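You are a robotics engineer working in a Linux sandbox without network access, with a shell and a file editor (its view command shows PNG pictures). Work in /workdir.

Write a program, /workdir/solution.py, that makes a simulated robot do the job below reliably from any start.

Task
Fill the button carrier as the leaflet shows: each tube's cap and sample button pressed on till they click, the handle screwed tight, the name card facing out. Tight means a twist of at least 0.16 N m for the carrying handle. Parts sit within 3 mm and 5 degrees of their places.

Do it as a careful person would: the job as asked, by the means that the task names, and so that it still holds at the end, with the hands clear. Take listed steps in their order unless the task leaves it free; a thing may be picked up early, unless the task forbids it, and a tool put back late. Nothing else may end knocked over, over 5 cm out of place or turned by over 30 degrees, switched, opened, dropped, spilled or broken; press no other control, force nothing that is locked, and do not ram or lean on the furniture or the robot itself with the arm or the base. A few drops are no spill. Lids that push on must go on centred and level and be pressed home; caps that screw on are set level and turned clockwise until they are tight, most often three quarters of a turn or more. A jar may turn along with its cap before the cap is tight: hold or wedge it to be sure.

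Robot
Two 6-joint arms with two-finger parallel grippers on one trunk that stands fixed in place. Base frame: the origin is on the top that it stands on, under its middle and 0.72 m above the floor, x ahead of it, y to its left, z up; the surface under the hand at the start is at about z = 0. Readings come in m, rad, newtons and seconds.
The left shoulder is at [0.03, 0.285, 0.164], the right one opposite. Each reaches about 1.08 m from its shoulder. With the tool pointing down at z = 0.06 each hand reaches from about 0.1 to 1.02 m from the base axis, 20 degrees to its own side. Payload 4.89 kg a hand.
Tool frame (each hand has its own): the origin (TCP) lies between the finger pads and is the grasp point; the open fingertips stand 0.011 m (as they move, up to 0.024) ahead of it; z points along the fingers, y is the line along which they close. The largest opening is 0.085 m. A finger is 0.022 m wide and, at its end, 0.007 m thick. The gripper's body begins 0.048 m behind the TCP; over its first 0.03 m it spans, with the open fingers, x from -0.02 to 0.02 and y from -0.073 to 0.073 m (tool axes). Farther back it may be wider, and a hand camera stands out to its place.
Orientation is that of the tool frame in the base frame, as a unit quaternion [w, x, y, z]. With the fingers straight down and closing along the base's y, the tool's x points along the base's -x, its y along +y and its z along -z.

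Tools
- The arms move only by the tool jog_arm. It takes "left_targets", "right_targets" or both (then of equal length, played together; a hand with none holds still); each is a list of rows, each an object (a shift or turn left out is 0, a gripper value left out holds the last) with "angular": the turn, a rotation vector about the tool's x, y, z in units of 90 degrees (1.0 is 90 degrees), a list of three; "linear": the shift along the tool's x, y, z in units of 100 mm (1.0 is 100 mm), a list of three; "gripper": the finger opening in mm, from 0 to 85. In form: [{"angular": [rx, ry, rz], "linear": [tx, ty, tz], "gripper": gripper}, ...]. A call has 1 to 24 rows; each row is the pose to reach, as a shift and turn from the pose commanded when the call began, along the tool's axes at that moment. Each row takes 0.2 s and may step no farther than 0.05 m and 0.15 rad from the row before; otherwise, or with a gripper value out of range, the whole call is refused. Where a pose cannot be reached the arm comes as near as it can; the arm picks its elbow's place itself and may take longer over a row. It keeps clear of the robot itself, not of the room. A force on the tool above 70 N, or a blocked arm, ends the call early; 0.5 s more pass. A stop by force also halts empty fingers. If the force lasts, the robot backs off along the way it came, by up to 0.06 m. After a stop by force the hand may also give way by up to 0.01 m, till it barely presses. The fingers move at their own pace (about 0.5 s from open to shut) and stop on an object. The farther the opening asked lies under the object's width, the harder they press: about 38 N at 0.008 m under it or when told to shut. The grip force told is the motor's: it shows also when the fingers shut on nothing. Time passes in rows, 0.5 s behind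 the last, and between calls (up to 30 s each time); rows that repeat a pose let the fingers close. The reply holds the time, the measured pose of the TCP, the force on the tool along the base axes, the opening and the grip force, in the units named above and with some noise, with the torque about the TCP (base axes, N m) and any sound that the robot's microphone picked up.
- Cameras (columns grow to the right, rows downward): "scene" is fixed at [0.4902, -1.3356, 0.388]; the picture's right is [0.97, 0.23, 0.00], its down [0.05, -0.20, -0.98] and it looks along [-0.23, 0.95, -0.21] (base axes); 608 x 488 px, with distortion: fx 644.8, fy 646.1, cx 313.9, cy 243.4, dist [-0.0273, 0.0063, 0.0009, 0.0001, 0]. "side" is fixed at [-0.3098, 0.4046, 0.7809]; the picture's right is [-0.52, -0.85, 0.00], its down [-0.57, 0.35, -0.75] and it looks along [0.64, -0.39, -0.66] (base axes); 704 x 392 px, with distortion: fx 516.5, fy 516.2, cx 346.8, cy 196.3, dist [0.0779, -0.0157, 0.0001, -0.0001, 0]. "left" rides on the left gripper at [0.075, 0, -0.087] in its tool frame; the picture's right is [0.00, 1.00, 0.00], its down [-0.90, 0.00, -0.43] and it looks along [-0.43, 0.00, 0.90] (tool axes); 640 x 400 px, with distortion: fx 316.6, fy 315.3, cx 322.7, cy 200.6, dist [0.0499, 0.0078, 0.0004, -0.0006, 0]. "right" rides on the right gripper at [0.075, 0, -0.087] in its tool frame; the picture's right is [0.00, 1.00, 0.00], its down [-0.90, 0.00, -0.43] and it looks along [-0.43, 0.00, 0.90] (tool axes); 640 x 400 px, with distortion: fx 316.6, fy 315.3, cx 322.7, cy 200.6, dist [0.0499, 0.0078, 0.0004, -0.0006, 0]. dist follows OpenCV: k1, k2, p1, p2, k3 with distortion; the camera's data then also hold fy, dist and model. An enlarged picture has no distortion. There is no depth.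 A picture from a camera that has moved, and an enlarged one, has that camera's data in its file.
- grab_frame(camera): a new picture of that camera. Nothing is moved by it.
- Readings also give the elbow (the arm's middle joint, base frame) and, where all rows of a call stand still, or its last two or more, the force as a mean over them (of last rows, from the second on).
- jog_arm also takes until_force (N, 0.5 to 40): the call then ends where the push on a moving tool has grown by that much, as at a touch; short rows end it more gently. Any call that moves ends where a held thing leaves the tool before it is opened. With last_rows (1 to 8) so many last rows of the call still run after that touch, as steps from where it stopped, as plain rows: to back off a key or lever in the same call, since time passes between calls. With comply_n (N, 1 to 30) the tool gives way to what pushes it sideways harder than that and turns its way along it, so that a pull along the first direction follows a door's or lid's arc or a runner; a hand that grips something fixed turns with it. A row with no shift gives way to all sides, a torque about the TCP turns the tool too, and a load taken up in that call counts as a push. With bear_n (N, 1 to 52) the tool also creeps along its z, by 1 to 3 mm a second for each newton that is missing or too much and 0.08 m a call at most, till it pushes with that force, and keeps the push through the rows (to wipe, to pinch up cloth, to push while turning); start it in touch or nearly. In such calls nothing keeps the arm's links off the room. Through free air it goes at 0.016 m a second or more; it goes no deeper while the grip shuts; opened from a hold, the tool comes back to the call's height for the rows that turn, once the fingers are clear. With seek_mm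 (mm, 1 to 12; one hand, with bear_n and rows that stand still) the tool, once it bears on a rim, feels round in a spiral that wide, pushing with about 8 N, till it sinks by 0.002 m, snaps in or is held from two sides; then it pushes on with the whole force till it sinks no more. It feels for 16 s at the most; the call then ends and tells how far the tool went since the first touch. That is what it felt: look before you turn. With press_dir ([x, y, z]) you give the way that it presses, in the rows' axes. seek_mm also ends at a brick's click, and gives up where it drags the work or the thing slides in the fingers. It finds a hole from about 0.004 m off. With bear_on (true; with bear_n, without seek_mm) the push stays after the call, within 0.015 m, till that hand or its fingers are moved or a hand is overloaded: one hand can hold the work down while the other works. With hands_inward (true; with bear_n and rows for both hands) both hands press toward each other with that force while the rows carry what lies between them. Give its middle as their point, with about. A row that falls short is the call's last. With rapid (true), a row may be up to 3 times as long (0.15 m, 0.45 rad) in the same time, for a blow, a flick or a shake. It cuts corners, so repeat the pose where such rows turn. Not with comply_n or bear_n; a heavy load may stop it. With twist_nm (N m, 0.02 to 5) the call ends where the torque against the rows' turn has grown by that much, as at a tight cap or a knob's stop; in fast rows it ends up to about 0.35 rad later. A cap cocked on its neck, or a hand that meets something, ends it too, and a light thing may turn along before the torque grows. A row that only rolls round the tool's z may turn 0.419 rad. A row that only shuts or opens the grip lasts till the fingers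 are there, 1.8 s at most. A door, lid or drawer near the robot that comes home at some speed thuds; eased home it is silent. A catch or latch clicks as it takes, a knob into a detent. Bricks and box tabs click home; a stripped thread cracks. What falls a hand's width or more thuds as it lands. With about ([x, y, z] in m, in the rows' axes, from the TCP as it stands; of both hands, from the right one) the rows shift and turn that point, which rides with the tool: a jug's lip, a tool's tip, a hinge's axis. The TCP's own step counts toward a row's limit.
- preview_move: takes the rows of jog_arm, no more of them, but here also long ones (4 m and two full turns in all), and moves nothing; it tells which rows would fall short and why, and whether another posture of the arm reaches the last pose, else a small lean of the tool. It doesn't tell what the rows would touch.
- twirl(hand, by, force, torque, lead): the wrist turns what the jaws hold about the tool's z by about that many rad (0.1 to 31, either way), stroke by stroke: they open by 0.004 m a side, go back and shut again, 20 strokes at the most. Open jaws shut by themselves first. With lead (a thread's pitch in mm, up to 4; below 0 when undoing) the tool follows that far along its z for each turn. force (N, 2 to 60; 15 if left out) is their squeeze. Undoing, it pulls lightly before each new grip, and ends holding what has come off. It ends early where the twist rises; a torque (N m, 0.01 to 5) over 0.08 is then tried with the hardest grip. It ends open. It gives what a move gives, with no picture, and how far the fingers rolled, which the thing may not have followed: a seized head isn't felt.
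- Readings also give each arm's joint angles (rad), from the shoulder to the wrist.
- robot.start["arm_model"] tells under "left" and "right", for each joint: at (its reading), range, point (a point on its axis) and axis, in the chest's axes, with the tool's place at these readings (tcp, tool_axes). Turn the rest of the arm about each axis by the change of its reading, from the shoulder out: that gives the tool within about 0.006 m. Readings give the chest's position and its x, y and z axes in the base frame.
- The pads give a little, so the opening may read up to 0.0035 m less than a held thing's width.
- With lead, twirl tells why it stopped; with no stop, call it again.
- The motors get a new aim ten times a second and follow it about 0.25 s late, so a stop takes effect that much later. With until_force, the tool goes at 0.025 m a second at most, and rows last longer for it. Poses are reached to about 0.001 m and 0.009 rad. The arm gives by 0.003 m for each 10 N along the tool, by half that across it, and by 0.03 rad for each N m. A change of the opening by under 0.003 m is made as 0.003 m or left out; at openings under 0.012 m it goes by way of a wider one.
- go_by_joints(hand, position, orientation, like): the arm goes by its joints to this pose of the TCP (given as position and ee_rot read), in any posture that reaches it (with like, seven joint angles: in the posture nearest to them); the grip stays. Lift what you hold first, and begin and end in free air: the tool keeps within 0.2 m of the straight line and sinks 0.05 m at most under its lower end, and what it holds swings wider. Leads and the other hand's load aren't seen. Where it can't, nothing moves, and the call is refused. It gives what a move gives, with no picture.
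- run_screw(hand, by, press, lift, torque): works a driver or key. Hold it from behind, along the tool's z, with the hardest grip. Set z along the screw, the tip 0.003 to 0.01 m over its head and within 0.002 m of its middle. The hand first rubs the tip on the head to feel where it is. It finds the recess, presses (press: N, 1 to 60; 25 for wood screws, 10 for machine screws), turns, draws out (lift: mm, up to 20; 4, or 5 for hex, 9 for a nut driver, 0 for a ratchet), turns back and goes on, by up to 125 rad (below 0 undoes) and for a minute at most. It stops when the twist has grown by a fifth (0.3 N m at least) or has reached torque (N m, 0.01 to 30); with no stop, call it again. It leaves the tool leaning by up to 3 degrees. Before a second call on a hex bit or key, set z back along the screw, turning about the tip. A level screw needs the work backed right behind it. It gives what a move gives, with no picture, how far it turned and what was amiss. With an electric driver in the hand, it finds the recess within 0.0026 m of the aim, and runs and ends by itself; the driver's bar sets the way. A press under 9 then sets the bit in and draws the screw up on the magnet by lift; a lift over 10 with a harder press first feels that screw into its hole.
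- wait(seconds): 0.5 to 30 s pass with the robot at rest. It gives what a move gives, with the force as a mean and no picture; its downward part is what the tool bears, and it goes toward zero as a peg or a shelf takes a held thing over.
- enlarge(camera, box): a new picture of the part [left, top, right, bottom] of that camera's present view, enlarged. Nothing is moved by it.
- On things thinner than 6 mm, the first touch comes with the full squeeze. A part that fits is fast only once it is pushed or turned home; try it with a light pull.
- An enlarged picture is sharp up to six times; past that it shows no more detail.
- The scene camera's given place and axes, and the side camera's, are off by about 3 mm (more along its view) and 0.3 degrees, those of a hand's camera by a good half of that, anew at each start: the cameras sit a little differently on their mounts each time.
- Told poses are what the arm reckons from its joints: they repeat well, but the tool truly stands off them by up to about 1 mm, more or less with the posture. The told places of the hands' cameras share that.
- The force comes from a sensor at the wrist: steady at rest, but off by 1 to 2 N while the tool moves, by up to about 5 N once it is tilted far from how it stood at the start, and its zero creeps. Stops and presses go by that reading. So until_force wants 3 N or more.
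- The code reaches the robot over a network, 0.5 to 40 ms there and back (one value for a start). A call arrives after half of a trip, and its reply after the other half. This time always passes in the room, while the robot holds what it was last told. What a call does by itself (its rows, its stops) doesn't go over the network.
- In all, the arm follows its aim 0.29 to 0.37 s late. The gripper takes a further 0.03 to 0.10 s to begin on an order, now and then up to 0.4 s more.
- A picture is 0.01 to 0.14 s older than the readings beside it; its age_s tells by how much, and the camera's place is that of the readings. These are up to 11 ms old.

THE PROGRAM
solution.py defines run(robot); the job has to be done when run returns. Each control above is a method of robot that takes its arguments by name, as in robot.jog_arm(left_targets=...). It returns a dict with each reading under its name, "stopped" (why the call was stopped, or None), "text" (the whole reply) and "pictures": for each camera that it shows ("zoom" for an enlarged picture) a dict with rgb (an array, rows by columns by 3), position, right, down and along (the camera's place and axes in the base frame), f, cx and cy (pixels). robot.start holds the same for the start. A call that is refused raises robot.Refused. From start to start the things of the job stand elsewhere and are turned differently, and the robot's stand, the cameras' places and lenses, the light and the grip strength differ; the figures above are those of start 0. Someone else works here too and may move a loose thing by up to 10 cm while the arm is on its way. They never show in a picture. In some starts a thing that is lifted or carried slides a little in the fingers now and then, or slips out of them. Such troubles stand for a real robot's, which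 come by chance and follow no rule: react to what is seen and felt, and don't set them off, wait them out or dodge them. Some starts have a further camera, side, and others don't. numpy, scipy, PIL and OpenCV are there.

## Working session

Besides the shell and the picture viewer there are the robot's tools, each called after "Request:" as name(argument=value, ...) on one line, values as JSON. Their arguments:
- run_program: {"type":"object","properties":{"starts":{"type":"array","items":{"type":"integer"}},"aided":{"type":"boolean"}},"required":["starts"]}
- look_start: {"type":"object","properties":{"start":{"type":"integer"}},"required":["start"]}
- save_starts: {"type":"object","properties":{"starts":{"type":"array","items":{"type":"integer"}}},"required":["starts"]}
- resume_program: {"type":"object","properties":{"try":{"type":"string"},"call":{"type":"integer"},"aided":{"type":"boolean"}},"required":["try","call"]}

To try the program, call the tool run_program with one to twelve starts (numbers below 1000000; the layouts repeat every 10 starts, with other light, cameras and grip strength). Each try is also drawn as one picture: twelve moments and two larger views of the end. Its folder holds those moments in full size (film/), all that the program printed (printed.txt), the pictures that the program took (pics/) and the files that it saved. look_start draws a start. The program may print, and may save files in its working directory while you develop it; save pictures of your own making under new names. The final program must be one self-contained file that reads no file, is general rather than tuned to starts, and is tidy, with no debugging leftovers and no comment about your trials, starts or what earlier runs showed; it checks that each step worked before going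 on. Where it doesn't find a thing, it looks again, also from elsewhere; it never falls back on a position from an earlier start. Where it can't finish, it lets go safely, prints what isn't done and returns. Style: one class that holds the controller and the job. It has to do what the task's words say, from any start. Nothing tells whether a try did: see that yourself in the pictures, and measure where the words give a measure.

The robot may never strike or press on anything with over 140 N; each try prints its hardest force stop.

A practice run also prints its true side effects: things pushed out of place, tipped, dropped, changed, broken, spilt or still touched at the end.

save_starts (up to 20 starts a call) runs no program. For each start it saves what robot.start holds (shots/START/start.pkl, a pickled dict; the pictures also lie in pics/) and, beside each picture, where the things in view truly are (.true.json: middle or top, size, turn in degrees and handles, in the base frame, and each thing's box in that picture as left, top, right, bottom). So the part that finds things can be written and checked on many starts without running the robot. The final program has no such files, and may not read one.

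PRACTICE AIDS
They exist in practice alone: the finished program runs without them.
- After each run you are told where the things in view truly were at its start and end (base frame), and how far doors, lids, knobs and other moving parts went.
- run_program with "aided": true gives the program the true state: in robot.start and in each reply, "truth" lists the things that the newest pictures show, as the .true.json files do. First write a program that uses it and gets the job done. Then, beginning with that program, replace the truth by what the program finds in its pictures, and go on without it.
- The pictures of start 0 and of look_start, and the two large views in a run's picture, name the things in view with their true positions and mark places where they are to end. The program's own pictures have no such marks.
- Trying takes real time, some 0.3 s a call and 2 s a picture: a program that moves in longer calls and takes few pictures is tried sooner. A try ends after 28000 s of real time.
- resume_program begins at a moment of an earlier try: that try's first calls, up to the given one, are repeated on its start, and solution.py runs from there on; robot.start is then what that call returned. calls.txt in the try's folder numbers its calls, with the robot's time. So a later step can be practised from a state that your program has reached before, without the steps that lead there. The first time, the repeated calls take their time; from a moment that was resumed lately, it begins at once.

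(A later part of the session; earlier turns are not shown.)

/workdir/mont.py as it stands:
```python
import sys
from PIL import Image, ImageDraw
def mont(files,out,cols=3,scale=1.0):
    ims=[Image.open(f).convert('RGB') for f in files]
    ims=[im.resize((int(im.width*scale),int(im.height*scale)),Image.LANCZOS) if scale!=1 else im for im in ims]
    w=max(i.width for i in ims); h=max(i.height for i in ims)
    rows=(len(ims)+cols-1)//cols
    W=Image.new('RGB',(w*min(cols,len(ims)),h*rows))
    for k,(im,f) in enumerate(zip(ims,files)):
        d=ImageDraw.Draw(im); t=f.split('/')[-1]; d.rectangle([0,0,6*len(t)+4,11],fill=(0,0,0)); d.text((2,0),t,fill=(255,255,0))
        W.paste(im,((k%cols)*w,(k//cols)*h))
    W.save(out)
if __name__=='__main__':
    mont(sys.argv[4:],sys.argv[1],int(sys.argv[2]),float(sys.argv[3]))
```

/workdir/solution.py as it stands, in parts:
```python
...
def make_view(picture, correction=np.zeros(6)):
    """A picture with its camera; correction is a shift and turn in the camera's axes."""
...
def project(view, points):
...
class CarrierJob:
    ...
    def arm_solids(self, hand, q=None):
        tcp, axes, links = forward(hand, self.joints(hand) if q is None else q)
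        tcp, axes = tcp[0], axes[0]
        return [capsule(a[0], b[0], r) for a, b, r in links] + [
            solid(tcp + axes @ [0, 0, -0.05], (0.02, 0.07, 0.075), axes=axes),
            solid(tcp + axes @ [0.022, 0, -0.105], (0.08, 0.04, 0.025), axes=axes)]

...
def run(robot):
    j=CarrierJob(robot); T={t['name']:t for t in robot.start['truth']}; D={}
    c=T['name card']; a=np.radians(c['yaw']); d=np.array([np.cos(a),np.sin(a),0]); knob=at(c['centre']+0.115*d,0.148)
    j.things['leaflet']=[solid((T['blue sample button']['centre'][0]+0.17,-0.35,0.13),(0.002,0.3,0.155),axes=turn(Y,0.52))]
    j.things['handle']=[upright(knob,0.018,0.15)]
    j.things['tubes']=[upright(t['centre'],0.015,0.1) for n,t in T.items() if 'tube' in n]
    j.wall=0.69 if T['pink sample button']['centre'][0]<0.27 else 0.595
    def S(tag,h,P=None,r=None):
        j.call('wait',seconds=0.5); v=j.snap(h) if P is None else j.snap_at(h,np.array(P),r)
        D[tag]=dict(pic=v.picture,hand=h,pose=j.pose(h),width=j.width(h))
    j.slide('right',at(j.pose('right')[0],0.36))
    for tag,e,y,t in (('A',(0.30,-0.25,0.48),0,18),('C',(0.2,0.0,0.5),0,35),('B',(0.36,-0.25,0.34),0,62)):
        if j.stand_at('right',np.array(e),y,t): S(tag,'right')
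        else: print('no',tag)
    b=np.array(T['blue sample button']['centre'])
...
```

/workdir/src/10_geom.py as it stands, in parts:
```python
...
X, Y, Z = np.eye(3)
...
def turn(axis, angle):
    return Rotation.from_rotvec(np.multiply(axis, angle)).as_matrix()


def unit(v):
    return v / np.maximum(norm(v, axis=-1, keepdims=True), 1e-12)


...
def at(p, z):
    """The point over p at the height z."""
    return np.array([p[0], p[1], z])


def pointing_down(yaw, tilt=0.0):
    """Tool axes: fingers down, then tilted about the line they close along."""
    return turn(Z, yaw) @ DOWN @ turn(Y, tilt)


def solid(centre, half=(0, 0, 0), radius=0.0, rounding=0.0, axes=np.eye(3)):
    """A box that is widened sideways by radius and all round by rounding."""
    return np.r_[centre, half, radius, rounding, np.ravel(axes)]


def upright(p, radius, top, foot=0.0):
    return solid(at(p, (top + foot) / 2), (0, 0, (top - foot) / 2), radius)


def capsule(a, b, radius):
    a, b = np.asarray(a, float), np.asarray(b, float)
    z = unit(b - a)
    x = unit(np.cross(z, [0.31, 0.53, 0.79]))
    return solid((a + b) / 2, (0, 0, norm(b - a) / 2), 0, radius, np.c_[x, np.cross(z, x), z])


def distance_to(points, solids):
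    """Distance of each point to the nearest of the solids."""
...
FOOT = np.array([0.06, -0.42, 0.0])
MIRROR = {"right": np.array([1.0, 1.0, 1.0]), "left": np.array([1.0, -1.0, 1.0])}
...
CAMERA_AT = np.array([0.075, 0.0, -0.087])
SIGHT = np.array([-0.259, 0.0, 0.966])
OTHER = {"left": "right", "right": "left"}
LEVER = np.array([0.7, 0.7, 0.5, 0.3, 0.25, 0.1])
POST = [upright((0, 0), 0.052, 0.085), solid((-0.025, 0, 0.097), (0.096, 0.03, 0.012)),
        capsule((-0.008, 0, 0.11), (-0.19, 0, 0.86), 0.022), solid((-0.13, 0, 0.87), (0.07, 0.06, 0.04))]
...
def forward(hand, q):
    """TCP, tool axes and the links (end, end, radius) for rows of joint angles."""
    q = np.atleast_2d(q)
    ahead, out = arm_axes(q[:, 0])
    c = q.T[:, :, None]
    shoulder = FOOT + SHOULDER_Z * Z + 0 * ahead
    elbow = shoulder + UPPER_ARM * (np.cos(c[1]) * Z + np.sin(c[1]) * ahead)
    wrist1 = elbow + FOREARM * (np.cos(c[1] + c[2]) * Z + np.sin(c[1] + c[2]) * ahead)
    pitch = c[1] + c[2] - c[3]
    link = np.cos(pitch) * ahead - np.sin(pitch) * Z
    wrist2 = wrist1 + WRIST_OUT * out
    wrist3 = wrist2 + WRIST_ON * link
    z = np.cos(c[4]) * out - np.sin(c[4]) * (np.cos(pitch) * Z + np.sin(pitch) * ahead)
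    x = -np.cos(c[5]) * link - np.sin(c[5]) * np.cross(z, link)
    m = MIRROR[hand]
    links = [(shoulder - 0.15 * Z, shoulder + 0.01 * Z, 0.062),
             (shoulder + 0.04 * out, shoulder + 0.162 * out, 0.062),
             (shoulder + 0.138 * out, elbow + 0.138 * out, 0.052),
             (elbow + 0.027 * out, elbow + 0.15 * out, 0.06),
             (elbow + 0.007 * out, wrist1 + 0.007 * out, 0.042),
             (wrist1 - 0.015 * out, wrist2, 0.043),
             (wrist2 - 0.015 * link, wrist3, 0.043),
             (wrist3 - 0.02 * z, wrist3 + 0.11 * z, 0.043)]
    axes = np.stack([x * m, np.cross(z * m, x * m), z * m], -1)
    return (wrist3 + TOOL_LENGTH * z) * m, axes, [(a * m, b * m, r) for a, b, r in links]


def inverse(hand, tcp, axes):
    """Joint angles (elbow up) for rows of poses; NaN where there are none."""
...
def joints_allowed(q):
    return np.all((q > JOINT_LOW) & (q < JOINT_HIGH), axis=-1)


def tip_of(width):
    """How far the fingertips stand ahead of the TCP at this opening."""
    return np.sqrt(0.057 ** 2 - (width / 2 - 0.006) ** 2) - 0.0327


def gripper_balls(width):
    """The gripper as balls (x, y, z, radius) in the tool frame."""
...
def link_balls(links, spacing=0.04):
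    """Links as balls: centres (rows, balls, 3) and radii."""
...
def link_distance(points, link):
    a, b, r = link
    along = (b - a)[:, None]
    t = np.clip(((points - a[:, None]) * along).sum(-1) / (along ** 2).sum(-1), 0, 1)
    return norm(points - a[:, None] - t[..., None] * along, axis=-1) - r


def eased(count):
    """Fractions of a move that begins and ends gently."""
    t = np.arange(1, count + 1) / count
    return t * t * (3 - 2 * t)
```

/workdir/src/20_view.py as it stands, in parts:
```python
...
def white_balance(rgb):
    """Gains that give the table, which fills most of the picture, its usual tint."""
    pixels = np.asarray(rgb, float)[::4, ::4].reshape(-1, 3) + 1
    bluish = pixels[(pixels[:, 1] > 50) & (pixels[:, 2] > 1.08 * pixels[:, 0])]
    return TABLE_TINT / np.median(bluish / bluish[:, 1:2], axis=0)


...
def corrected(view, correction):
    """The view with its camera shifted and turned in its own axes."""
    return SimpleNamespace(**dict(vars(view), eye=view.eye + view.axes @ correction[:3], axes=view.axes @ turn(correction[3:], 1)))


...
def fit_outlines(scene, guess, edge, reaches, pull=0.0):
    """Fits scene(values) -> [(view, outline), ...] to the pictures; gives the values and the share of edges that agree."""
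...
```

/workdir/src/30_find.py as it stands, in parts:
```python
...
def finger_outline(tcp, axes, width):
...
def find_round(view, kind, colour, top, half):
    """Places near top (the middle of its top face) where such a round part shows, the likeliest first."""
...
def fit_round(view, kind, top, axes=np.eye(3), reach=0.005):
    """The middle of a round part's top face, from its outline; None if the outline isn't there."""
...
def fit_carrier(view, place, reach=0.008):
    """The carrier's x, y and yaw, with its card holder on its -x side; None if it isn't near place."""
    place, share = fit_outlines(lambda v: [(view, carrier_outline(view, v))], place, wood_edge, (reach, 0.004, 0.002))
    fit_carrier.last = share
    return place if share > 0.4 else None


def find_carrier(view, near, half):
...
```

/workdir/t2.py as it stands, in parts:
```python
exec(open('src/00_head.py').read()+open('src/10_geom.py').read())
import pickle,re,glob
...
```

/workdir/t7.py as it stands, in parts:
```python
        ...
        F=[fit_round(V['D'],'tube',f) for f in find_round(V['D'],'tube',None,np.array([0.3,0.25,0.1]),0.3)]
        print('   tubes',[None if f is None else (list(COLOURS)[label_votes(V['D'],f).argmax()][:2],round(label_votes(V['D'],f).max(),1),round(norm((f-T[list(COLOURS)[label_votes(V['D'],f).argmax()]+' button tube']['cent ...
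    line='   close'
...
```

```bash
cd /workdir; python3 - <<'E'
s=open('src/10_geom.py').read()
s=s.replace("(shoulder + 0.04 * out, shoulder + 0.162 * out, 0.062),","(shoulder + 0.04 * out, shoulder + 0.158 * out, 0.06),")
s=s.replace("POST = [","""PARKED = np.array([[swing, -0.35, 1.45, 1.1, np.pi / 2, 0] for swing in (0.3, 0, -0.3, -0.6, -1.1, -1.7, -2.3, 0.7)])
POST = [""")
s=s.replace('''def eased(count):''','''def arm_solids(hand, q):
    tcp, axes, links = forward(hand, q)
    tcp, axes = tcp[0], axes[0]
    return [capsule(a[0], b[0], r) for a, b, r in links] + [
        solid(tcp + axes @ [0, 0, -0.05], (0.02, 0.07, 0.075), axes=axes),
        solid(tcp + axes @ [0.022, 0, -0.105], (0.08, 0.04, 0.025), axes=axes)]


def eased(count):''')
open('src/10_geom.py','w').write(s)
E
cat > src/50_motion.py <<'E'


# ---------------------------------------------------------------- the controller and the job

class CarrierJob:
    def __init__(self, robot):
        self.robot = robot
        self.state = robot.start
        self.random = np.random.default_rng(0)
        self.things = {}
        self.parts = {}
        self.carrier = None
        self.wall = 0.58
        self.held = {hand: None for hand in HANDS}
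        self.gains = {hand: np.ones(3) for hand in HANDS}
        self.correction = {hand: np.zeros(6) for hand in HANDS}
        self.cameras = {}
        for hand in HANDS:
            view, (tcp, axes) = make_view(robot.start["pictures"][hand]), self.pose(hand)
            view.eye, view.axes = (view.eye - tcp) @ axes, axes.T @ view.axes
            self.cameras[hand] = view

    # -- readings

    def call(self, control, **arguments):
        reply = getattr(self.robot, control)(**arguments)
        if "left_position" in reply:
            self.state = reply
        return reply

    def pose(self, hand):
        w, x, y, z = self.state[hand + "_ee_rot"]
        return np.array(self.state[hand + "_position"]), Rotation.from_quat([x, y, z, w]).as_matrix()

    def joints(self, hand):
        return np.delete(self.state[hand + "_joint angles"], 2)

    def width(self, hand):
        return self.state[hand + "_grip_width"]

    def force(self, hand):
        return np.array(self.state[hand + "_ft_force"])

    # -- keeping clear

    def obstacles(self, ignore=()):
        return [s for name, solids in self.things.items() if name not in ignore for s in solids]

    def shoulder_room(self, hand, swings):
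        """The least room that the shoulder has on its way from here to each of these angles."""
        now = self.joints(hand)[0]
        steps = now + np.arange(-120, 121) * 0.04
        centres, radii = link_balls(forward(hand, np.c_[steps, np.zeros((len(steps), 5))])[2][1:2], 0.02)
        room = (distance_to(centres, self.obstacles()) - radii).min(1) - 0.002
        room = np.where(room >= room[120] - 0.001, np.maximum(room, 0.001), room)
        return np.interp(swings, steps, np.r_[np.minimum.accumulate(room[120::-1])[:0:-1], np.minimum.accumulate(room[120:])])

    def spare(self, hand, q, width=None, load=None, ignore=(), others=None):
        """For rows of joint angles: the room left beyond the least that has to be kept.

        There is a row of results for each posture of the other arm in others, if that is given.
        """
        q = np.atleast_2d(q)
        postures = [self.joints(OTHER[hand])] if others is None else others
        result = np.full((len(postures), len(q)), -1.0)
        good = joints_allowed(np.nan_to_num(q, nan=9))
        if good.any():
            tcp, axes, links = forward(hand, q[good])
            balls = gripper_balls(self.width(hand) if width is None else width)
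            load = self.held[hand].balls if load is None and self.held[hand] else load
            balls = balls if load is None else np.vstack([balls, load])
            tool = tcp[:, None] + balls[:, :3] @ axes.transpose(0, 2, 1)
            arm, arm_radii = link_balls(links[2:])
            wrist, wrist_radii = link_balls(links[5:])
            body, radii = np.concatenate([tool, arm], 1), np.r_[balls[:, 3], arm_radii + 0.002]
            front, front_radii = np.concatenate([tool, wrist], 1), np.r_[balls[:, 3], wrist_radii]
            feet = [upright(FOOT * m, 0.077, 0.1) for m in MIRROR.values()]
            gaps = [distance_to(body, self.obstacles(ignore)) - radii - 0.002,
                    distance_to(body, POST) - radii - 0.006,
                    distance_to(front, feet) - front_radii - 0.004,
                    self.wall - body[..., 1] - radii - 0.012,
                    body[..., 2] - radii + 0.012,
                    link_distance(tool, links[4]) - balls[:, 3] - 0.03]
            gaps += [link_distance(front, link) - front_radii - keep for link, keep in zip(links, (0.03, 0.038, 0.037))]
            own = np.min([g.min(1) for g in gaps], 0)
            for row, posture in zip(result, postures):
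                row[good] = np.minimum(own, (distance_to(body, arm_solids(OTHER[hand], posture)) - radii).min(1) - 0.024)
            result[:, good] = np.where(self.shoulder_room(hand, q[good, 0]) > 0, result[:, good], -1)
        return result[0] if others is None else result

    def route(self, hand, goal, keep):
        """Joint angles from here to goal with clear straight stretches between them, or None."""
        ends = np.array([self.joints(hand), goal])
        at_ends = self.spare(hand, ends)
        if at_ends[1] < 0:
            return None

        def clear(a, b):
            q = np.linspace(a, b, int(np.abs(b - a) @ LEVER / 0.015) + 2)
            away = np.abs(q[:, None] - ends) @ LEVER
            return np.all(self.spare(hand, q) >= np.minimum(keep, (at_ends - 0.001 + 0.05 * away).min(1)))

        if clear(*ends):
            return ends
        tcp, axes, _ = forward(hand, ends)
        outward = unit((tcp - FOOT * MIRROR[hand]) * [1, 1, 0])
        near = np.vstack([inverse(hand, tcp + up * Z + out * outward - back * axes[:, :, 2], axes)
                          for up in (0.0, 0.05, 0.1, 0.2) for out, back in ((0, 0), (0.05, 0), (0.12, 0), (0, 0.06))])
        loose = self.random.uniform([ends[:, 0].min() - 0.5, -0.8, 0.6, 0, 0, 0], [ends[:, 0].max() + 0.5, 0.6, 2.3, 0, 0, 0], (300, 6))
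        mix = ends[0] + self.random.random((len(loose), 1)) * (ends[1] - ends[0])
        loose[:, 3] = loose[:, 1] + loose[:, 2] - (mix[:, 1] + mix[:, 2] - mix[:, 3])
        loose[:, 4:] = mix[:, 4:]
        near, loose = near[self.spare(hand, near) > keep / 2], loose[self.spare(hand, loose) > keep + 0.01]
        nodes = np.vstack([ends, near, loose[:40]])
        cost = norm((nodes[:, None] - nodes) * LEVER, axis=-1) + 0.05
        checked = set()
        for _ in range(200):
            length, before = dijkstra(cost, indices=0, return_predecessors=True)
            if not np.isfinite(length[1]):
                return None
            path = [1]
            while path[0] != 0:
                path.insert(0, before[path[0]])
            for a, b in zip(path, path[1:]):
                if (a, b) not in checked and not clear(nodes[a], nodes[b]):
                    cost[a, b] = cost[b, a] = 0
                    break
                checked.add((a, b))
            else:
                return nodes[path]
        return None

    def parking(self, hand):
        """Where this arm is and where else it can wait."""
        return np.vstack([self.joints(hand), PARKED[self.spare(hand, PARKED, others=[PARKED[1]])[0] > 0.015]])

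    # -- moving

    def jog(self, hand, poses, opening=None, **options):
        """One jog through poses given in the base frame."""
        tcp, axes = self.pose(hand)
        rows = [{"linear": (10 * (p - tcp) @ axes).tolist(),
                 "angular": (Rotation.from_matrix(axes.T @ r).as_rotvec() * 2 / np.pi).tolist()} for p, r in poses]
        if opening is not None:
            rows = [dict(row, gripper=1000 * opening) for row in rows]
        return self.call("jog_arm", **{hand + "_targets": rows}, **options)

    def follow(self, hand, poses, opening=None, **options):
        for first in range(0, len(poses), 22):
            if self.jog(hand, poses[first:first + 22], opening, **options)["stopped"]:
                return False
        return True

    def slide(self, hand, goal, goal_axes=None, step=0.025, **options):
        """A straight move of the tool."""
        tcp, axes = self.pose(hand)
        spin = np.zeros(3) if goal_axes is None else Rotation.from_matrix(goal_axes @ axes.T).as_rotvec()
        count = int(1.5 * max(norm(goal - tcp) / step, norm(spin) / 0.12)) + 1
        poses = [(tcp + t * (goal - tcp), turn(spin, t) @ axes) for t in eased(count)]
        return self.follow(hand, poses + poses[-1:], **options)

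    def settle(self, hand, goal, axes):
        """A short move that is repeated till the tool is just there."""
        for _ in range(3):
            if not self.slide(hand, goal, axes):
                return False
            if norm(self.pose(hand)[0] - goal) < 0.0003:
                break
        return norm(self.pose(hand)[0] - goal) < 0.002

    def set_fingers(self, hand, opening):
        self.call("jog_arm", **{hand + "_targets": [{"gripper": 1000 * opening}] * 2})
        return self.width(hand)

    def travel(self, hand, path, opening=None):
        """Moves along a route."""
        rows = []
        for a, b in zip(path, path[1:]):
            tcp, axes, _ = forward(hand, np.linspace(a, b, 21))
            spin = Rotation.from_matrix(axes[1:] @ axes[:-1].transpose(0, 2, 1)).magnitude()
            count = int(30 * max(norm(np.diff(tcp, axis=0), axis=1).max() / 0.042, spin.max() / 0.125)) + 1
            rows += [a + t * (b - a) for t in eased(count)] + [b]
        tcp, axes, _ = forward(hand, np.array(rows))
        return self.follow(hand, list(zip(tcp, axes)), opening) and norm(self.pose(hand)[0] - tcp[-1]) < 0.01

    def go(self, hand, goal):
        for keep in (0.015, 0.004):
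            path = self.route(hand, goal, keep)
            if path is not None:
                return self.travel(hand, path)
        return False

    def make_way(self, hand, q, **model):
        """Moves the other arm aside, if need be, so that this one has room in all these postures."""
        other = OTHER[hand]
        places = self.parking(other)
        room = np.minimum(self.spare(hand, q, others=places, **model).min(1), 0.05)
        gap = [(distance_to(link_balls(forward(hand, q)[2][4:])[0], arm_solids(other, place))).min() for place in places]
        merit = room + 0.1 * np.minimum(gap, 0.22) - 0.002 * np.abs(places - places[0]) @ LEVER
        for i in np.argsort(-merit):
            if room[i] < 0:
                break
            if i == 0 or self.go(other, places[i]):
                return True
        return False

    # -- looking

    def snap(self, hand, box=None):
        if box is None:
            picture = self.call("grab_frame", camera=hand)["pictures"][hand]
        else:
            picture = self.call("enlarge", camera=hand, box=box)["pictures"]["zoom"]
        return corrected(make_view(picture, self.gains[hand]), self.correction[hand])

    def snap_at(self, hand, point, radius):
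        """An enlarged picture of what lies within radius of the point."""
        tcp, axes = self.pose(hand)
        camera, point = self.cameras[hand], (point - tcp) @ axes
        size = np.array(camera.rgb.shape[1::-1])
        depth = (point - camera.eye) @ camera.axes[:, 2]
        half = size / size[1] * np.clip(camera.lens[0, 0] * radius / depth, size[1] / 10, size[1] / 2)
        middle = np.clip(project(camera, point), half, size - half)
        return self.snap(hand, [int(round(v)) for v in np.r_[middle - half, middle + half]])

    def look_at(self, hand, target, distance, facing=-Z, spread=0.03):
        """Brings the hand's camera to where nothing hides the target; False if there is no such place."""
        axes = np.array([pointing_down(yaw, tilt) for yaw in np.radians(np.arange(0, 360, 15))
                         for tilt in np.radians(np.arange(-25, 60, 10))])
        sight = axes @ SIGHT
        eyes = target - distance * sight
        q = inverse(hand, eyes - axes @ CAMERA_AT, axes)
        spare = self.spare(hand, q)
        cost = 2 * norm(sight - facing, axis=1) + 0.5 * norm((q - self.joints(hand)) * LEVER, axis=1) + 10 * np.maximum(0.04 - spare, 0)
        corners = target + spread * np.array([X, -X, Y, -Y])
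        tried = 0
        for i in sorted(np.flatnonzero(spare > 0.012), key=lambda i: cost[i]):
            lines = eyes[i] + np.linspace(0.05, 0.9, 20)[:, None, None] * (corners - eyes[i])
            blinds = arm_solids(hand, q[i])[:7] + arm_solids(OTHER[hand], self.joints(OTHER[hand])) + POST
            if distance_to(lines, blinds).min() > 0.001:
                if self.go(hand, q[i]):
                    return True
                tried += 1
                if tried == 3:
                    break
        return False

    def stand_at(self, hand, eye, yaw, tilt):
        """Brings the hand's camera to this place; the angles are the tool's, in degrees."""
        axes = pointing_down(*np.radians([yaw, tilt]))
        q = inverse(hand, eye - axes @ CAMERA_AT, axes)[0]
        return self.spare(hand, q)[0] > 0.005 and self.go(hand, q)

    def calibrate(self, hand, shots):
        """Finds how the camera sits on its mount from pictures of the open fingers, given with the tool's poses."""
        def scene(shift):
            return [(corrected(view, np.r_[shift, 0, 0, 0]), finger_outline(*pose, 0.085)) for view, pose in shots]

        shift, share = fit_outlines(scene, np.zeros(3), black_edge, (0.005, 0.002, 0.0015))
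        if share > 0.5:
            self.correction[hand][:3] += shift
        return share > 0.5
E
sed -i 's/^OTHER = .*/HANDS = ("left", "right")\nOTHER = {"left": "right", "right": "left"}/' src/10_geom.py
cat > exp1.py <<'E'

GRIP={"tube":SimpleNamespace(depth=0.016,inset=0.016,lift=0.05,margin=0.016,squeeze=0.004),
      "cap":SimpleNamespace(depth=0.0085,inset=0.0075,lift=0.05,margin=0.016,squeeze=0.006),
      "button":SimpleNamespace(depth=0.002,inset=0.003,lift=0.05,margin=0.016,squeeze=0.004),
      "handle":SimpleNamespace(depth=0.011,inset=0.013,lift=0.05,margin=0.016,squeeze=0.008)}
def grip_point(kind,top,axes):
    g=GRIP[kind]; tilt=np.sqrt(np.maximum(1-axes[...,2,2:3]**2,0))
    return top-(g.depth-0.005*tilt*(kind in('cap','button')))*Z-axes[...,2]*(tip_of(2*ROUND[kind].radius)-g.inset)
def part_balls(kind,top,tcp,axes):
    s=ROUND[kind]
    if kind=='tube': b=[(0,0,-d,s.radius) for d in np.linspace(0.012,0.083,7)]
    elif kind=='cap': b=[(0.0095*np.cos(a),0.0095*np.sin(a),-0.0095,0.0105) for a in np.arange(8)*np.pi/4]
    elif kind=='button': b=[(0,0,-0.003,0.0115)]
    else: b=[(0,0,-0.012,0.017)]+[(0,0,-d,0.007) for d in np.linspace(0.03,0.135,10)]
    b=np.array(b); return np.c_[(top+b[:,:3]-tcp)@axes,b[:,3]]
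class J(CarrierJob):
    def log(s,*a):
        print(f"[{s.state['time']:.0f}]",*[np.round(x,4).tolist() if isinstance(x,(np.ndarray,float)) else x for x in a])
    def put(s,p,top):
        p.top=top; sh=ROUND[p.kind]; s.things[p.name]=[upright(top,sh.radius,top[2],top[2]-sh.height)]
    def plan(s,p,goal,ignore):
        g=GRIP[p.kind]; d=2*ROUND[p.kind].radius; best=None
        yaws=np.radians(np.arange(0,360,15))
        for tilt in (0,12,-12,24,-24,36,-36,45):
            for hand in HANDS:
                axes=np.array([pointing_down(y,np.radians(tilt)) for y in yaws]); places=s.parking(OTHER[hand]); res=[]
                for top,ig,ups in ((p.top,[p.name,'rack','strip','cup'],(0,0.025,g.lift)),(goal,[p.name]+ignore,(0,0.04,0.08))):
                    q=np.array([inverse(hand,grip_point(p.kind,top,axes)+u*Z,axes) for u in ups])
                    sp=s.spare(hand,q.reshape(-1,6),d+g.margin,ignore=ig,others=places).reshape(len(places),3,-1).min(1).max(0)
                    sp[~(np.abs(q[0]-q[-1]).max(1)<1.0)]=-1
                    res.append((q,sp))
                (qa,sa),(qb,sb)=res
                cost=abs(tilt)/30+(tilt<0)*0.3+60*np.maximum(0.012-sa,0)[:,None]+60*np.maximum(0.012-sb,0)+0.3*np.abs(qa[-1][:,None]-qb[-1])@LEVER+0.15*(np.abs(qa[-1]-s.joints(hand))@LEVER)[:,None]
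                cost=np.where((sa[:,None]>0)&(sb>0),cost,np.inf); i,k=np.unravel_index(cost.argmin(),cost.shape)
                if np.isfinite(cost[i,k]) and (best is None or cost[i,k]<best.cost):
                    best=SimpleNamespace(cost=cost[i,k],hand=hand,tilt=tilt,pick=qa[:,i],place=qb[:,k],a=axes[i],b=axes[k],sp=(sa[i],sb[k]),yaw=(15*i,15*k))
            if best and best.cost<(abs(tilt)+12)/30+0.4: break
        return best
    def truth(s,p):
        for t in s.state.get('truth',[]):
            if t['name']==p.tname: return t['centre'],t['tilt']
    def pick(s,p,pl):
        h=pl.hand; g=GRIP[p.kind]; d=2*ROUND[p.kind].radius
        s.log('PICK',p.name,h,'tilt',pl.tilt,'yaw',pl.yaw,np.array(pl.sp))
        if abs(s.width(h)-d-g.margin)>0.003: s.set_fingers(h,d+g.margin)
        ok=s.make_way(h,np.vstack([pl.pick,pl.place[-1:]]),ignore=[p.name,'rack','strip','cup']) and s.go(h,pl.pick[-1])
        if not ok: s.log('no way'); return False
        v=s.snap_at(h,p.top,0.05); F=find_round(v,p.kind,p.colour,p.top,0.03); top=fit_round(v,p.kind,F[0]) if F else None
        s.log(' seen',top,fit_round.last[1:],s.truth(p))
        if top is None: return False
        tcp=grip_point(p.kind,top,pl.a)
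        s.settle(h,tcp+0.03*Z,pl.a); r=s.slide(h,tcp,pl.a,until_force=6); s.settle(h,tcp,pl.a)
        v=s.snap_at(h,top,0.03); t2=fit_round(v,p.kind,top); s.log(' down',r,s.pose(h)[0]-tcp,None if t2 is None else t2-top,fit_round.last[1:])
        w=s.set_fingers(h,d-g.squeeze); s.log(' grip',w,s.state[h+'_finger_force'],s.force(h))
        tcp,axes=s.pose(h); s.held[h]=SimpleNamespace(part=p,top=(top-tcp)@axes,axes=axes.T,balls=part_balls(p.kind,top,tcp,axes)); del s.things[p.name]
        r=s.slide(h,tcp+g.lift*Z,step=0.012); s.log(' lift',r,s.state['stopped'],s.width(h),s.force(h))
        return r
    def inhand(s,h,v=None):
        H=s.held[h]; tcp,axes=s.pose(h); top=tcp+axes@H.top
        v=v or s.snap_at(h,top,0.03); t=fit_round(v,H.part.kind,top,axes@H.axes)
        s.log(' inhand',None if t is None else (t-top)@axes,fit_round.last[0][2],fit_round.last[1:],'exp',top,s.truth(H.part))
        if t is not None: H.top=(t-tcp)@axes
    def show(s,tag,h,r):
        s.log(' ',tag,s.pose(h)[0],s.force(h),s.width(h),r['stopped'],'|',[l for l in r['text'].split('\n') if not l.startswith(('left_','right_','chest','time'))])
    def over(s,h,goal,axes):
        return goal-axes@s.held[h].top
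def setup(robot):
    j=J(robot); T={t['name']:t for t in robot.start['truth']}
    c=T['name card']; a=np.radians(c['yaw']); d=np.array([np.cos(a),np.sin(a),0]); knob=at(c['centre']+0.115*d,0.148)
    j.things['leaflet']=[solid((T['blue sample button']['centre'][0]+0.14,-0.35,0.13),(0.002,0.3,0.155),axes=turn(Y,0.52))]
    j.things['card']=[solid(c['centre'],CARD_HALF,axes=turn(Z,a+np.pi/2))]
    j.things['cup']=[upright(knob,0.018,0.035)]
    def add(kind,col,top,tn):
        p=j.parts[kind,col]=SimpleNamespace(kind=kind,colour=col,name=f'{col} {kind}',tname=tn); j.put(p,top)
    add('handle',None,knob,'')
    for col in COLOURS: add('tube',col,at(T[col+' button tube']['centre'],0.1),col+' button tube')
    j.things['rack']=[upright(j.parts['tube',c].top,0.045,0.03) for c in COLOURS]
    j.wall=0.69 if T['pink sample button']['centre'][0]<0.27 else 0.595
    j.slide('right',at(j.pose('right')[0],0.36)); V={}
    for h,L in (('right',(('A',(0.30,-0.25,0.48),0,18),('C',(0.2,0.0,0.5),0,35),('E',(0.30,-0.35,0.48),0,25))),('left',(('D',(0.42,0.27,0.48),0,35),('F',(0.36,0.25,0.45),0,25)))):
        S=[]
        for tag,e,y,t in L:
            if j.stand_at(h,np.array(e),y,t):
                if not S: j.gains[h]=white_balance(j.snap(h).rgb*255)
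                S.append((j.snap(h),j.pose(h))); V[tag]=S[-1][0]
        j.log('cal',j.calibrate(h,S),j.correction[h][:3])
    j.carrier=find_carrier(V['C'],np.array([0.2,0,0]),0.15); j.things['carrier']=[solid(at(j.carrier,0.014),np.r_[CARRIER_HALF,0.014],axes=turn(Z,j.carrier[2]))]
    for kind,nm,k in (('cap','cap','C'),('button','sample button','A')):
        for col in COLOURS:
            t=T.get(f'{col} {nm}')
            add(kind,col,at(t['centre'],ROUND[kind].top) if t else find_round(V[k],kind,col,np.array([0.17,-0.28,ROUND[kind].top]),(0.19,0.25))[0],f'{col} {nm}')
    j.T=T
    return j
LAY=dict(pink=(1,1),yellow=(1,0),teal=(1,-1),blue=(-1,1),purple=(-1,0),orange=(-1,-1))
def hole(j,col,z): return at(j.carrier,z)+turn(Z,j.carrier[2])@[0.042*LAY[col][0],0.068*LAY[col][1],0]
def tube(j,col):
    p=j.parts['tube',col]; pl=j.plan(p,hole(j,col,0.1),['carrier']); h=pl.hand
    if not j.pick(p,pl): return
    j.inhand(h)
    if not j.go(h,inverse(h,j.over(h,hole(j,col,0.145),pl.b),pl.b)[0]): j.log('no go',j.state['stopped']); return
    c=fit_carrier(j.snap(h),j.carrier,0.005); j.log(' carrier',c,fit_carrier.last); j.inhand(h)
    if c is not None: j.carrier=c
    j.settle(h,j.over(h,hole(j,col,0.128),pl.b),pl.b)
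    j.slide(h,j.over(h,hole(j,col,0.094),pl.b),pl.b,step=0.005,until_force=6); j.show('in',h,j.state); tcp,ax=j.pose(h); j.log(' top',tcp+ax@j.held[h].top)
    j.set_fingers(h,0.045); j.held[h]=None; j.slide(h,tcp+0.06*Z); j.put(p,hole(j,col,0.1))
    t=fit_round(j.snap_at(h,p.top,0.04),'tube',p.top); j.log(' after',t,p.top,j.truth(p))
def cap(j,col):
    p=j.parts['cap',col]; t=j.parts['tube',col]; pl=j.plan(p,at(t.top,0.105),[t.name])
    if pl is None: j.log('no plan',col); return
    h=pl.hand
    if not j.pick(p,pl): return
    if not j.go(h,inverse(h,j.over(h,at(t.top,0.19),pl.b),pl.b)[0]): j.log('no go',j.state['stopped']); return
    v=j.snap_at(h,t.top,0.04); g=fit_round(v,'tube',t.top); j.log(' tube',g,fit_round.last[1:],j.truth(t)); j.inhand(h)
    g=t.top if g is None else g
    j.settle(h,j.over(h,at(g,0.124),pl.b),pl.b)
    j.slide(h,j.over(h,at(g,0.1),pl.b),pl.b,step=0.003,until_force=5); j.show('touch',h,j.state); tcp,ax=j.pose(h); j.log(' top',tcp+ax@j.held[h].top)
    for F in (10,20,30,45):
        r=j.jog(h,[j.pose(h)]*4,bear_n=F,press_dir=(-Z@ax).tolist()); j.show(f'bear{F}',h,r); tcp,ax=j.pose(h); j.log(' top',tcp+ax@j.held[h].top)
        if 'click' in r['text']: break
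    j.inhand(h)
    j.set_fingers(h,0.053); j.held[h]=None; j.slide(h,tcp+0.06*Z); j.put(p,at(g,0.106))
    t=fit_round(j.snap_at(h,p.top,0.04),'cap',p.top); j.log(' after',t,p.top,j.truth(p))
def button(j,col):
    p=j.parts['button',col]; t=j.parts['cap',col]; pl=j.plan(p,at(t.top,0.112),[t.name,col+' tube']); h=pl.hand
    if not j.pick(p,pl): return
    if not j.go(h,inverse(h,j.over(h,at(t.top,0.185),pl.b),pl.b)[0]): j.log('no go',j.state['stopped']); return
    v=j.snap_at(h,t.top,0.04); g=fit_round(v,'cap',t.top); j.log(' cap',g,fit_round.last[1:],j.truth(t)); j.inhand(h)
    g=t.top if g is None else g
    j.settle(h,j.over(h,at(g,0.126),pl.b),pl.b)
    j.slide(h,j.over(h,at(g,0.104),pl.b),pl.b,step=0.003,until_force=5); j.show('touch',h,j.state); tcp,ax=j.pose(h); j.log(' top',tcp+ax@j.held[h].top)
    for F in (10,20,30):
        r=j.jog(h,[j.pose(h)]*4,bear_n=F,press_dir=(-Z@ax).tolist()); j.show(f'bear{F}',h,r); tcp,ax=j.pose(h); j.log(' top',tcp+ax@j.held[h].top)
        if 'click' in r['text']: break
    j.inhand(h)
    j.set_fingers(h,0.04); j.held[h]=None; j.slide(h,tcp+0.06*Z); j.put(p,at(g,0.112))
    t=fit_round(j.snap_at(h,p.top,0.04),'button',p.top); j.log(' after',t,p.top,j.truth(p))
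def run(robot):
    j=setup(robot)
    for col in ('pink','teal'): tube(j,col)
    for col in ('pink','teal'): cap(j,col)
    for col in ('pink','teal'): button(j,col)
E
cat src/*.py exp1.py > solution.py; python3 -c "import solution"
```

```text
(no output)
```

Request:
run_program(starts=[20], aided=true)

```text
start 20: the program ran to its end; ended at 165 s after 116 calls; force stops 1, the hardest at 70 N; side effects: tubes teal on the floor; picture: runs/009_start20/film.png
truly, at the start (base frame, m): pink button tube middle [0.281, 0.287, 0.053], turned -105.0 degrees; yellow button tube middle [0.33, 0.203, 0.053], turned -105.0 degrees; teal button tube middle [0.263, 0.221, 0.053], turned -105.0 degrees; blue button tube middle [0.366, 0.334, 0.053], turned -105.0 degrees; purple button tube middle [0.299, 0.353, 0.053], turned -105.0 degrees; orange button tube middle [0.348, 0.269, 0.053], turned -105.0 degrees; name card middle [0.099, 0.274, 0.033], turned -98.0 degrees; pink cap middle [0.224, -0.29, 0.01], turned 165.0 degrees; pink sample button middle [0.302, -0.296, 0.018], turned -177.0 degrees; yellow cap middle [0.168, -0.373, 0.01], turned -160.0 degrees; yellow sample button middle [0.308, -0.396, 0.018], turned -177.0 degrees; teal cap middle [0.232, -0.169, 0.01], turned -173.0 degrees; teal sample button middle [0.299, -0.247, 0.018], turned -177.0 degrees; blue cap middle [0.092, -0.276, 0.01], turned 170.0 degrees; blue sample button middle [0.31, -0.446, 0.018], turned -177.0 degrees; purple cap middle [0.238, -0.352, 0.01], turned -180.0 degrees
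truly, at the end (base frame, m): pink button tube middle [0.178, 0.171, 0.015], turned -143.0 degrees; yellow button tube middle [0.33, 0.203, 0.053], turned -105.0 degrees; teal button tube middle [1.604, -0.249, -0.705], turned 168.0 degrees; blue button tube middle [0.366, 0.334, 0.053], turned -105.0 degrees; purple button tube middle [0.299, 0.353, 0.053], turned -105.0 degrees; orange button tube middle [0.348, 0.269, 0.053], turned -105.0 degrees; name card middle [0.099, 0.274, 0.033], turned -98.0 degrees; pink cap middle [0.25, 0.035, 0.04], turned -179.0 degrees; pink sample button middle [0.302, -0.296, 0.018], turned -177.0 degrees; yellow cap middle [0.168, -0.373, 0.01], turned -160.0 degrees; yellow sample button middle [0.308, -0.396, 0.018], turned -177.0 degrees; teal cap middle [0.256, -0.098, 0.04], turned -175.0 degrees; teal sample button middle [0.299, -0.247, 0.018], turned -177.0 degrees; blue cap middle [0.092, -0.276, 0.01], turned 170.0 degrees; blue sample button middle [0.31, -0.446, 0.018], turned -177.0 degrees; purple cap middle [0.238, -0.352, 0.01], turned -180.0 degrees
, np.float32(3.2279317)) exp [0.2498, 0.0349, 0.0465] ([0.249, 0.035, 0.04], 0)
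[119]  after [0.254, 0.0408, 0.106] [0.2484, 0.0359, 0.106] ([0.25, 0.035, 0.04], 0)
[119] PICK teal cap left tilt 0 yaw (np.int64(285), np.int64(285)) [0.0126, 0.0614]
[132]  seen [0.2325, -0.169, 0.019] (np.float64(0.9666666666666667), np.float32(5.3858747)) ([0.232, -0.169, 0.01], 0)
[141]  down True [-0.0004, 0.0001, -0.0004] [0.0, 0.0, 0.0] (np.float64(0.9666666666666667), np.float32(6.697665))
[143]  grip 0.0364 20.6 [0.4, 0.5, 1.0]
[145]  lift True None 0.0364 [0.5, -0.1, -0.1]
[148]  tube [0.2555, -0.0965, 0.1] (np.float64(0.43333333333333335), np.float32(2.876219)) ([1.604, -0.249, -0.705], 90)
[148]  inhand [0.0006, 0.0002, 0.0] -0.0001 (np.float64(0.9333333333333333), np.float32(6.9498653)) exp [0.2519, -0.0926, 0.1897] ([0.252, -0.093, 0.18], 1)
[155]   touch [0.2552, -0.097, 0.107] [0.4, 0.0, 0.9] 0.0364 None | ["left joints allow a turn about the tool's z of: [2.618, -3.316]"]
[155]  top [0.2555, -0.0965, 0.1005]
[156]   bear10 [0.2553, -0.097, 0.096] [0.5, 0.1, 1.3] 0.0364 None | ["left joints allow a turn about the tool's z of: [2.618, -3.316]"]
[156]  top [0.2556, -0.0965, 0.0895]
[158]   bear20 [0.2555, -0.0972, 0.0785] [0.4, -0.2, 0.8] 0.0364 None | ["left joints allow a turn about the tool's z of: [2.618, -3.316]"]
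[158]  top [0.2558, -0.0967, 0.072]
[159]   bear30 [0.2554, -0.0972, 0.0577] [-0.1, -0.4, 0.8] 0.0364 None | ["left joints allow a turn about the tool's z of: [2.618, -3.316]"]
[159]  top [0.2557, -0.0967, 0.0512]
[160]   bear45 [0.2561, -0.0979, 0.0529] [-0.4, -0.3, 1.7] 0.0364 stopped in row 4 (left hand): the force on the tool passed its limit at 70 N (the readings are from after the stop); the commanded pose is now the measured one | ["left joints allow a turn about the tool's z of: [2.618, -3.316]", 'stops so far: 1, the hardest at 70 N', 'stopped in row 4 (left hand): the force on the tool passed its limit at 70 N (the readings are from after the stop); the commanded pose is now the measured one']
[160]  top [0.2564, -0.0974, 0.0464]
[160]  inhand [-0.0017, -0.0001, -0.0] 0.0007 (np.float64(0.85), np.float32(3.8455963)) exp [0.2564, -0.0974, 0.0464] ([0.256, -0.098, 0.04], 0)
[163]  after None [0.2555, -0.0965, 0.106] ([0.256, -0.098, 0.04], 0)
[163] PICK pink button left tilt 0 yaw (np.int64(285), np.int64(300)) [0.0261, 0.0748]
[165] no way
[165] PICK teal button left tilt 0 yaw (np.int64(285), np.int64(285)) [0.0261, 0.0784]
[165] no way
```

```bash
cd /workdir; sed -i 's/np.float64//g; s/np.float32//g; s/np.int64//g' runs/009_start20/printed.txt; head -32 runs/009_start20/printed.txt | cut -c1-330
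```

```text
[12] cal True [0.001, 0.0004, 0.0004]
[16] cal True [0.0009, 0.0008, 0.0008]
[16] PICK pink tube left tilt 0 yaw ((0), (315)) [0.0159, 0.0818]
[21]  seen [0.2798, 0.2873, 0.1] ((0.95), (7.789946)) ([0.281, 0.287, 0.053], 0)
[25]  down True [-0.0001, 0.0, 0.0] [-0.0006, 0.0, 0.0] ((0.7), (3.8397384))
[31]  grip 0.0287 5.9 [0.4, -0.3, 0.8]
[33]  lift True None 0.0287 [0.2, 0.0, -0.4]
[33]  inhand [0.0, 0.0004, 0.0] 0.0002 ((0.7833333333333333), (3.4703956)) exp [0.2804, 0.2877, 0.1502] ([0.281, 0.288, 0.103], 0)
[38]  carrier [0.2099, -0.027, -0.0016] 0.4872
[38]  inhand [0.0032, -0.0003, 0.0] -0.0001 ((0.5), (2.7375243)) exp [0.2496, 0.041, 0.1451] ([0.25, 0.04, 0.098], 0)
[42]   in [0.2543, 0.0383, 0.1163] [0.6, 0.2, 0.4] 0.0287 stopped in row 4 (left hand): the force on the tool changed by as much as was asked; the commanded pose now lies on the row's line, as far along as the tool got | ["left joints allow a turn about the tool's z of: [2.967, -2.967]", "stopped in row 4 (left hand): the force 
[42]  top [0.2522, 0.0406, 0.1246]
[45]  after [0.2542, 0.0437, 0.1] [0.252, 0.0409, 0.1] ([0.178, 0.171, 0.015], 90)
[45] PICK teal tube left tilt 0 yaw ((345), (300)) [0.0468, 0.0597]
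[50]  seen [0.2622, 0.2219, 0.1] ((0.9), (6.718341)) ([0.263, 0.221, 0.053], 0)
[58]  down True [0.0012, -0.0001, -0.0007] [-0.0003, 0.0002, 0.0] ((0.6166666666666667), (3.9283733))
[60]  grip 0.0287 19.4 [0.2, 0.0, 0.4]
[62]  lift True None 0.0287 [0.8, -0.6, -0.6]
[62]  inhand [0.0034, 0.0004, 0.0] -0.0005 ((0.5166666666666667), (3.0071363)) exp [0.2618, 0.222, 0.1502] ([0.263, 0.222, 0.103], 0)
[67]  carrier [0.2103, -0.0246, -0.0047] 0.5513
[67]  inhand [-0.0009, 0.0002, -0.0] -0.0 ((0.5333333333333333), (3.1941786)) exp [0.2508, -0.0949, 0.1464] ([0.253, -0.099, 0.099], 1)
[72]   in [0.2539, -0.0963, 0.1161] [0.3, 0.1, 1.7] 0.0287 stopped in row 5 (left hand): the force on the tool changed by as much as was asked; the commanded pose now lies on the row's line, as far along as the tool got | ["left joints allow a turn about the tool's z of: [2.967, -3.142]", "stopped in row 5 (left hand): the force
[72]  top [0.2525, -0.0928, 0.125]
[75]  after [0.2501, -0.0915, 0.1] [0.252, -0.0928, 0.1] ([0.842, -0.078, -0.701], 88)
[75] PICK pink cap left tilt 0 yaw ((285), (300)) [0.0174, 0.0614]
[82]  seen [0.2243, -0.2895, 0.019] ((1.0), (5.093977)) ([0.224, -0.29, 0.01], 0)
[91]  down True [-0.0001, 0.0001, -0.0006] [-0.0002, 0.0007, 0.0] ((1.0), (6.987426))
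[93]  grip 0.0367 20.5 [0.2, -0.1, 1.0]
[95]  lift True None 0.0367 [0.1, 0.2, -0.3]
[102]  tube [0.2484, 0.0359, 0.1] ((0.65), (2.7401974)) ([0.178, 0.171, 0.015], 90)
[102]  inhand [0.0003, 0.0004, 0.0] -0.0 ((0.85), (6.1726356)) exp [0.2524, 0.0404, 0.1897] ([0.252, 0.04, 0.18], 0)
[109]   touch [0.2482, 0.0357, 0.1063] [0.3, -0.3, 0.5] 0.0367 None | ["left joints allow a turn about the tool's z of: [2.793, -3.316]"]
```

View /workdir/runs/009_start20/film.png

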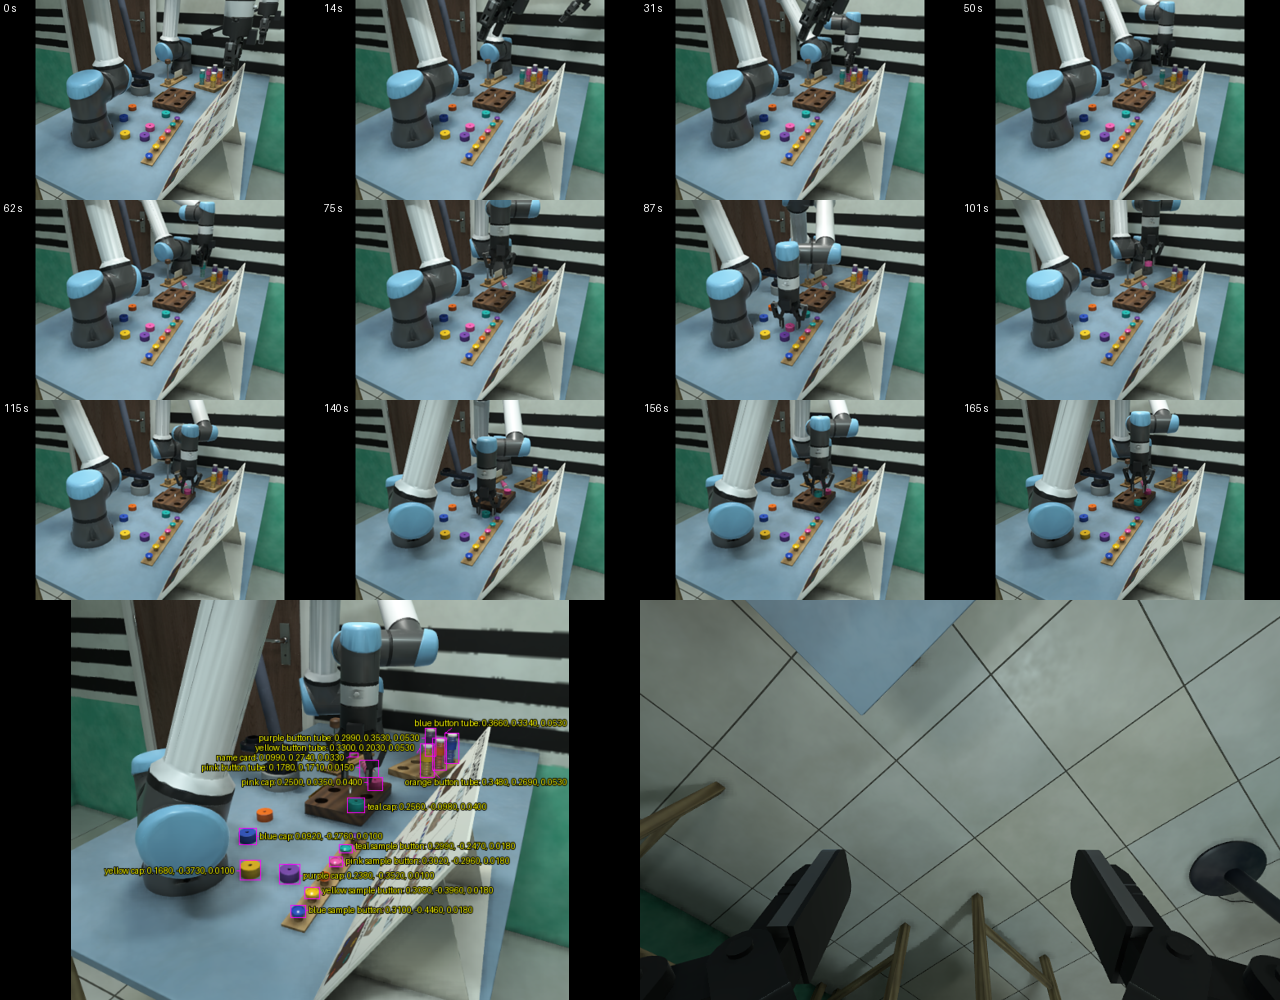

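```bash
cd /workdir; ls runs/009_start20/pics/*.png | head -24 | xargs -n1 basename | tr '\n' ' '; P=runs/009_start20/pics; python3 mont.py v/a.png 3 0.8 $(ls $P/*.png | tail -n +12 | head -12)
```

```text
000_left.png 000_right.png 000_scene.png 000_side.png 003_right.png 004_right.png 007_right.png 009_right.png 012_left.png 013_left.png 015_left.png 019_zoom.png 023_zoom.png 027_zoom.png 030_left.png 031_zoom.png 038_zoom.png 042_zoom.png 051_zoom.png 055_zoom.png 057_left.png 058_zoom.png 067_zoom.png 072_zoom.png 
```

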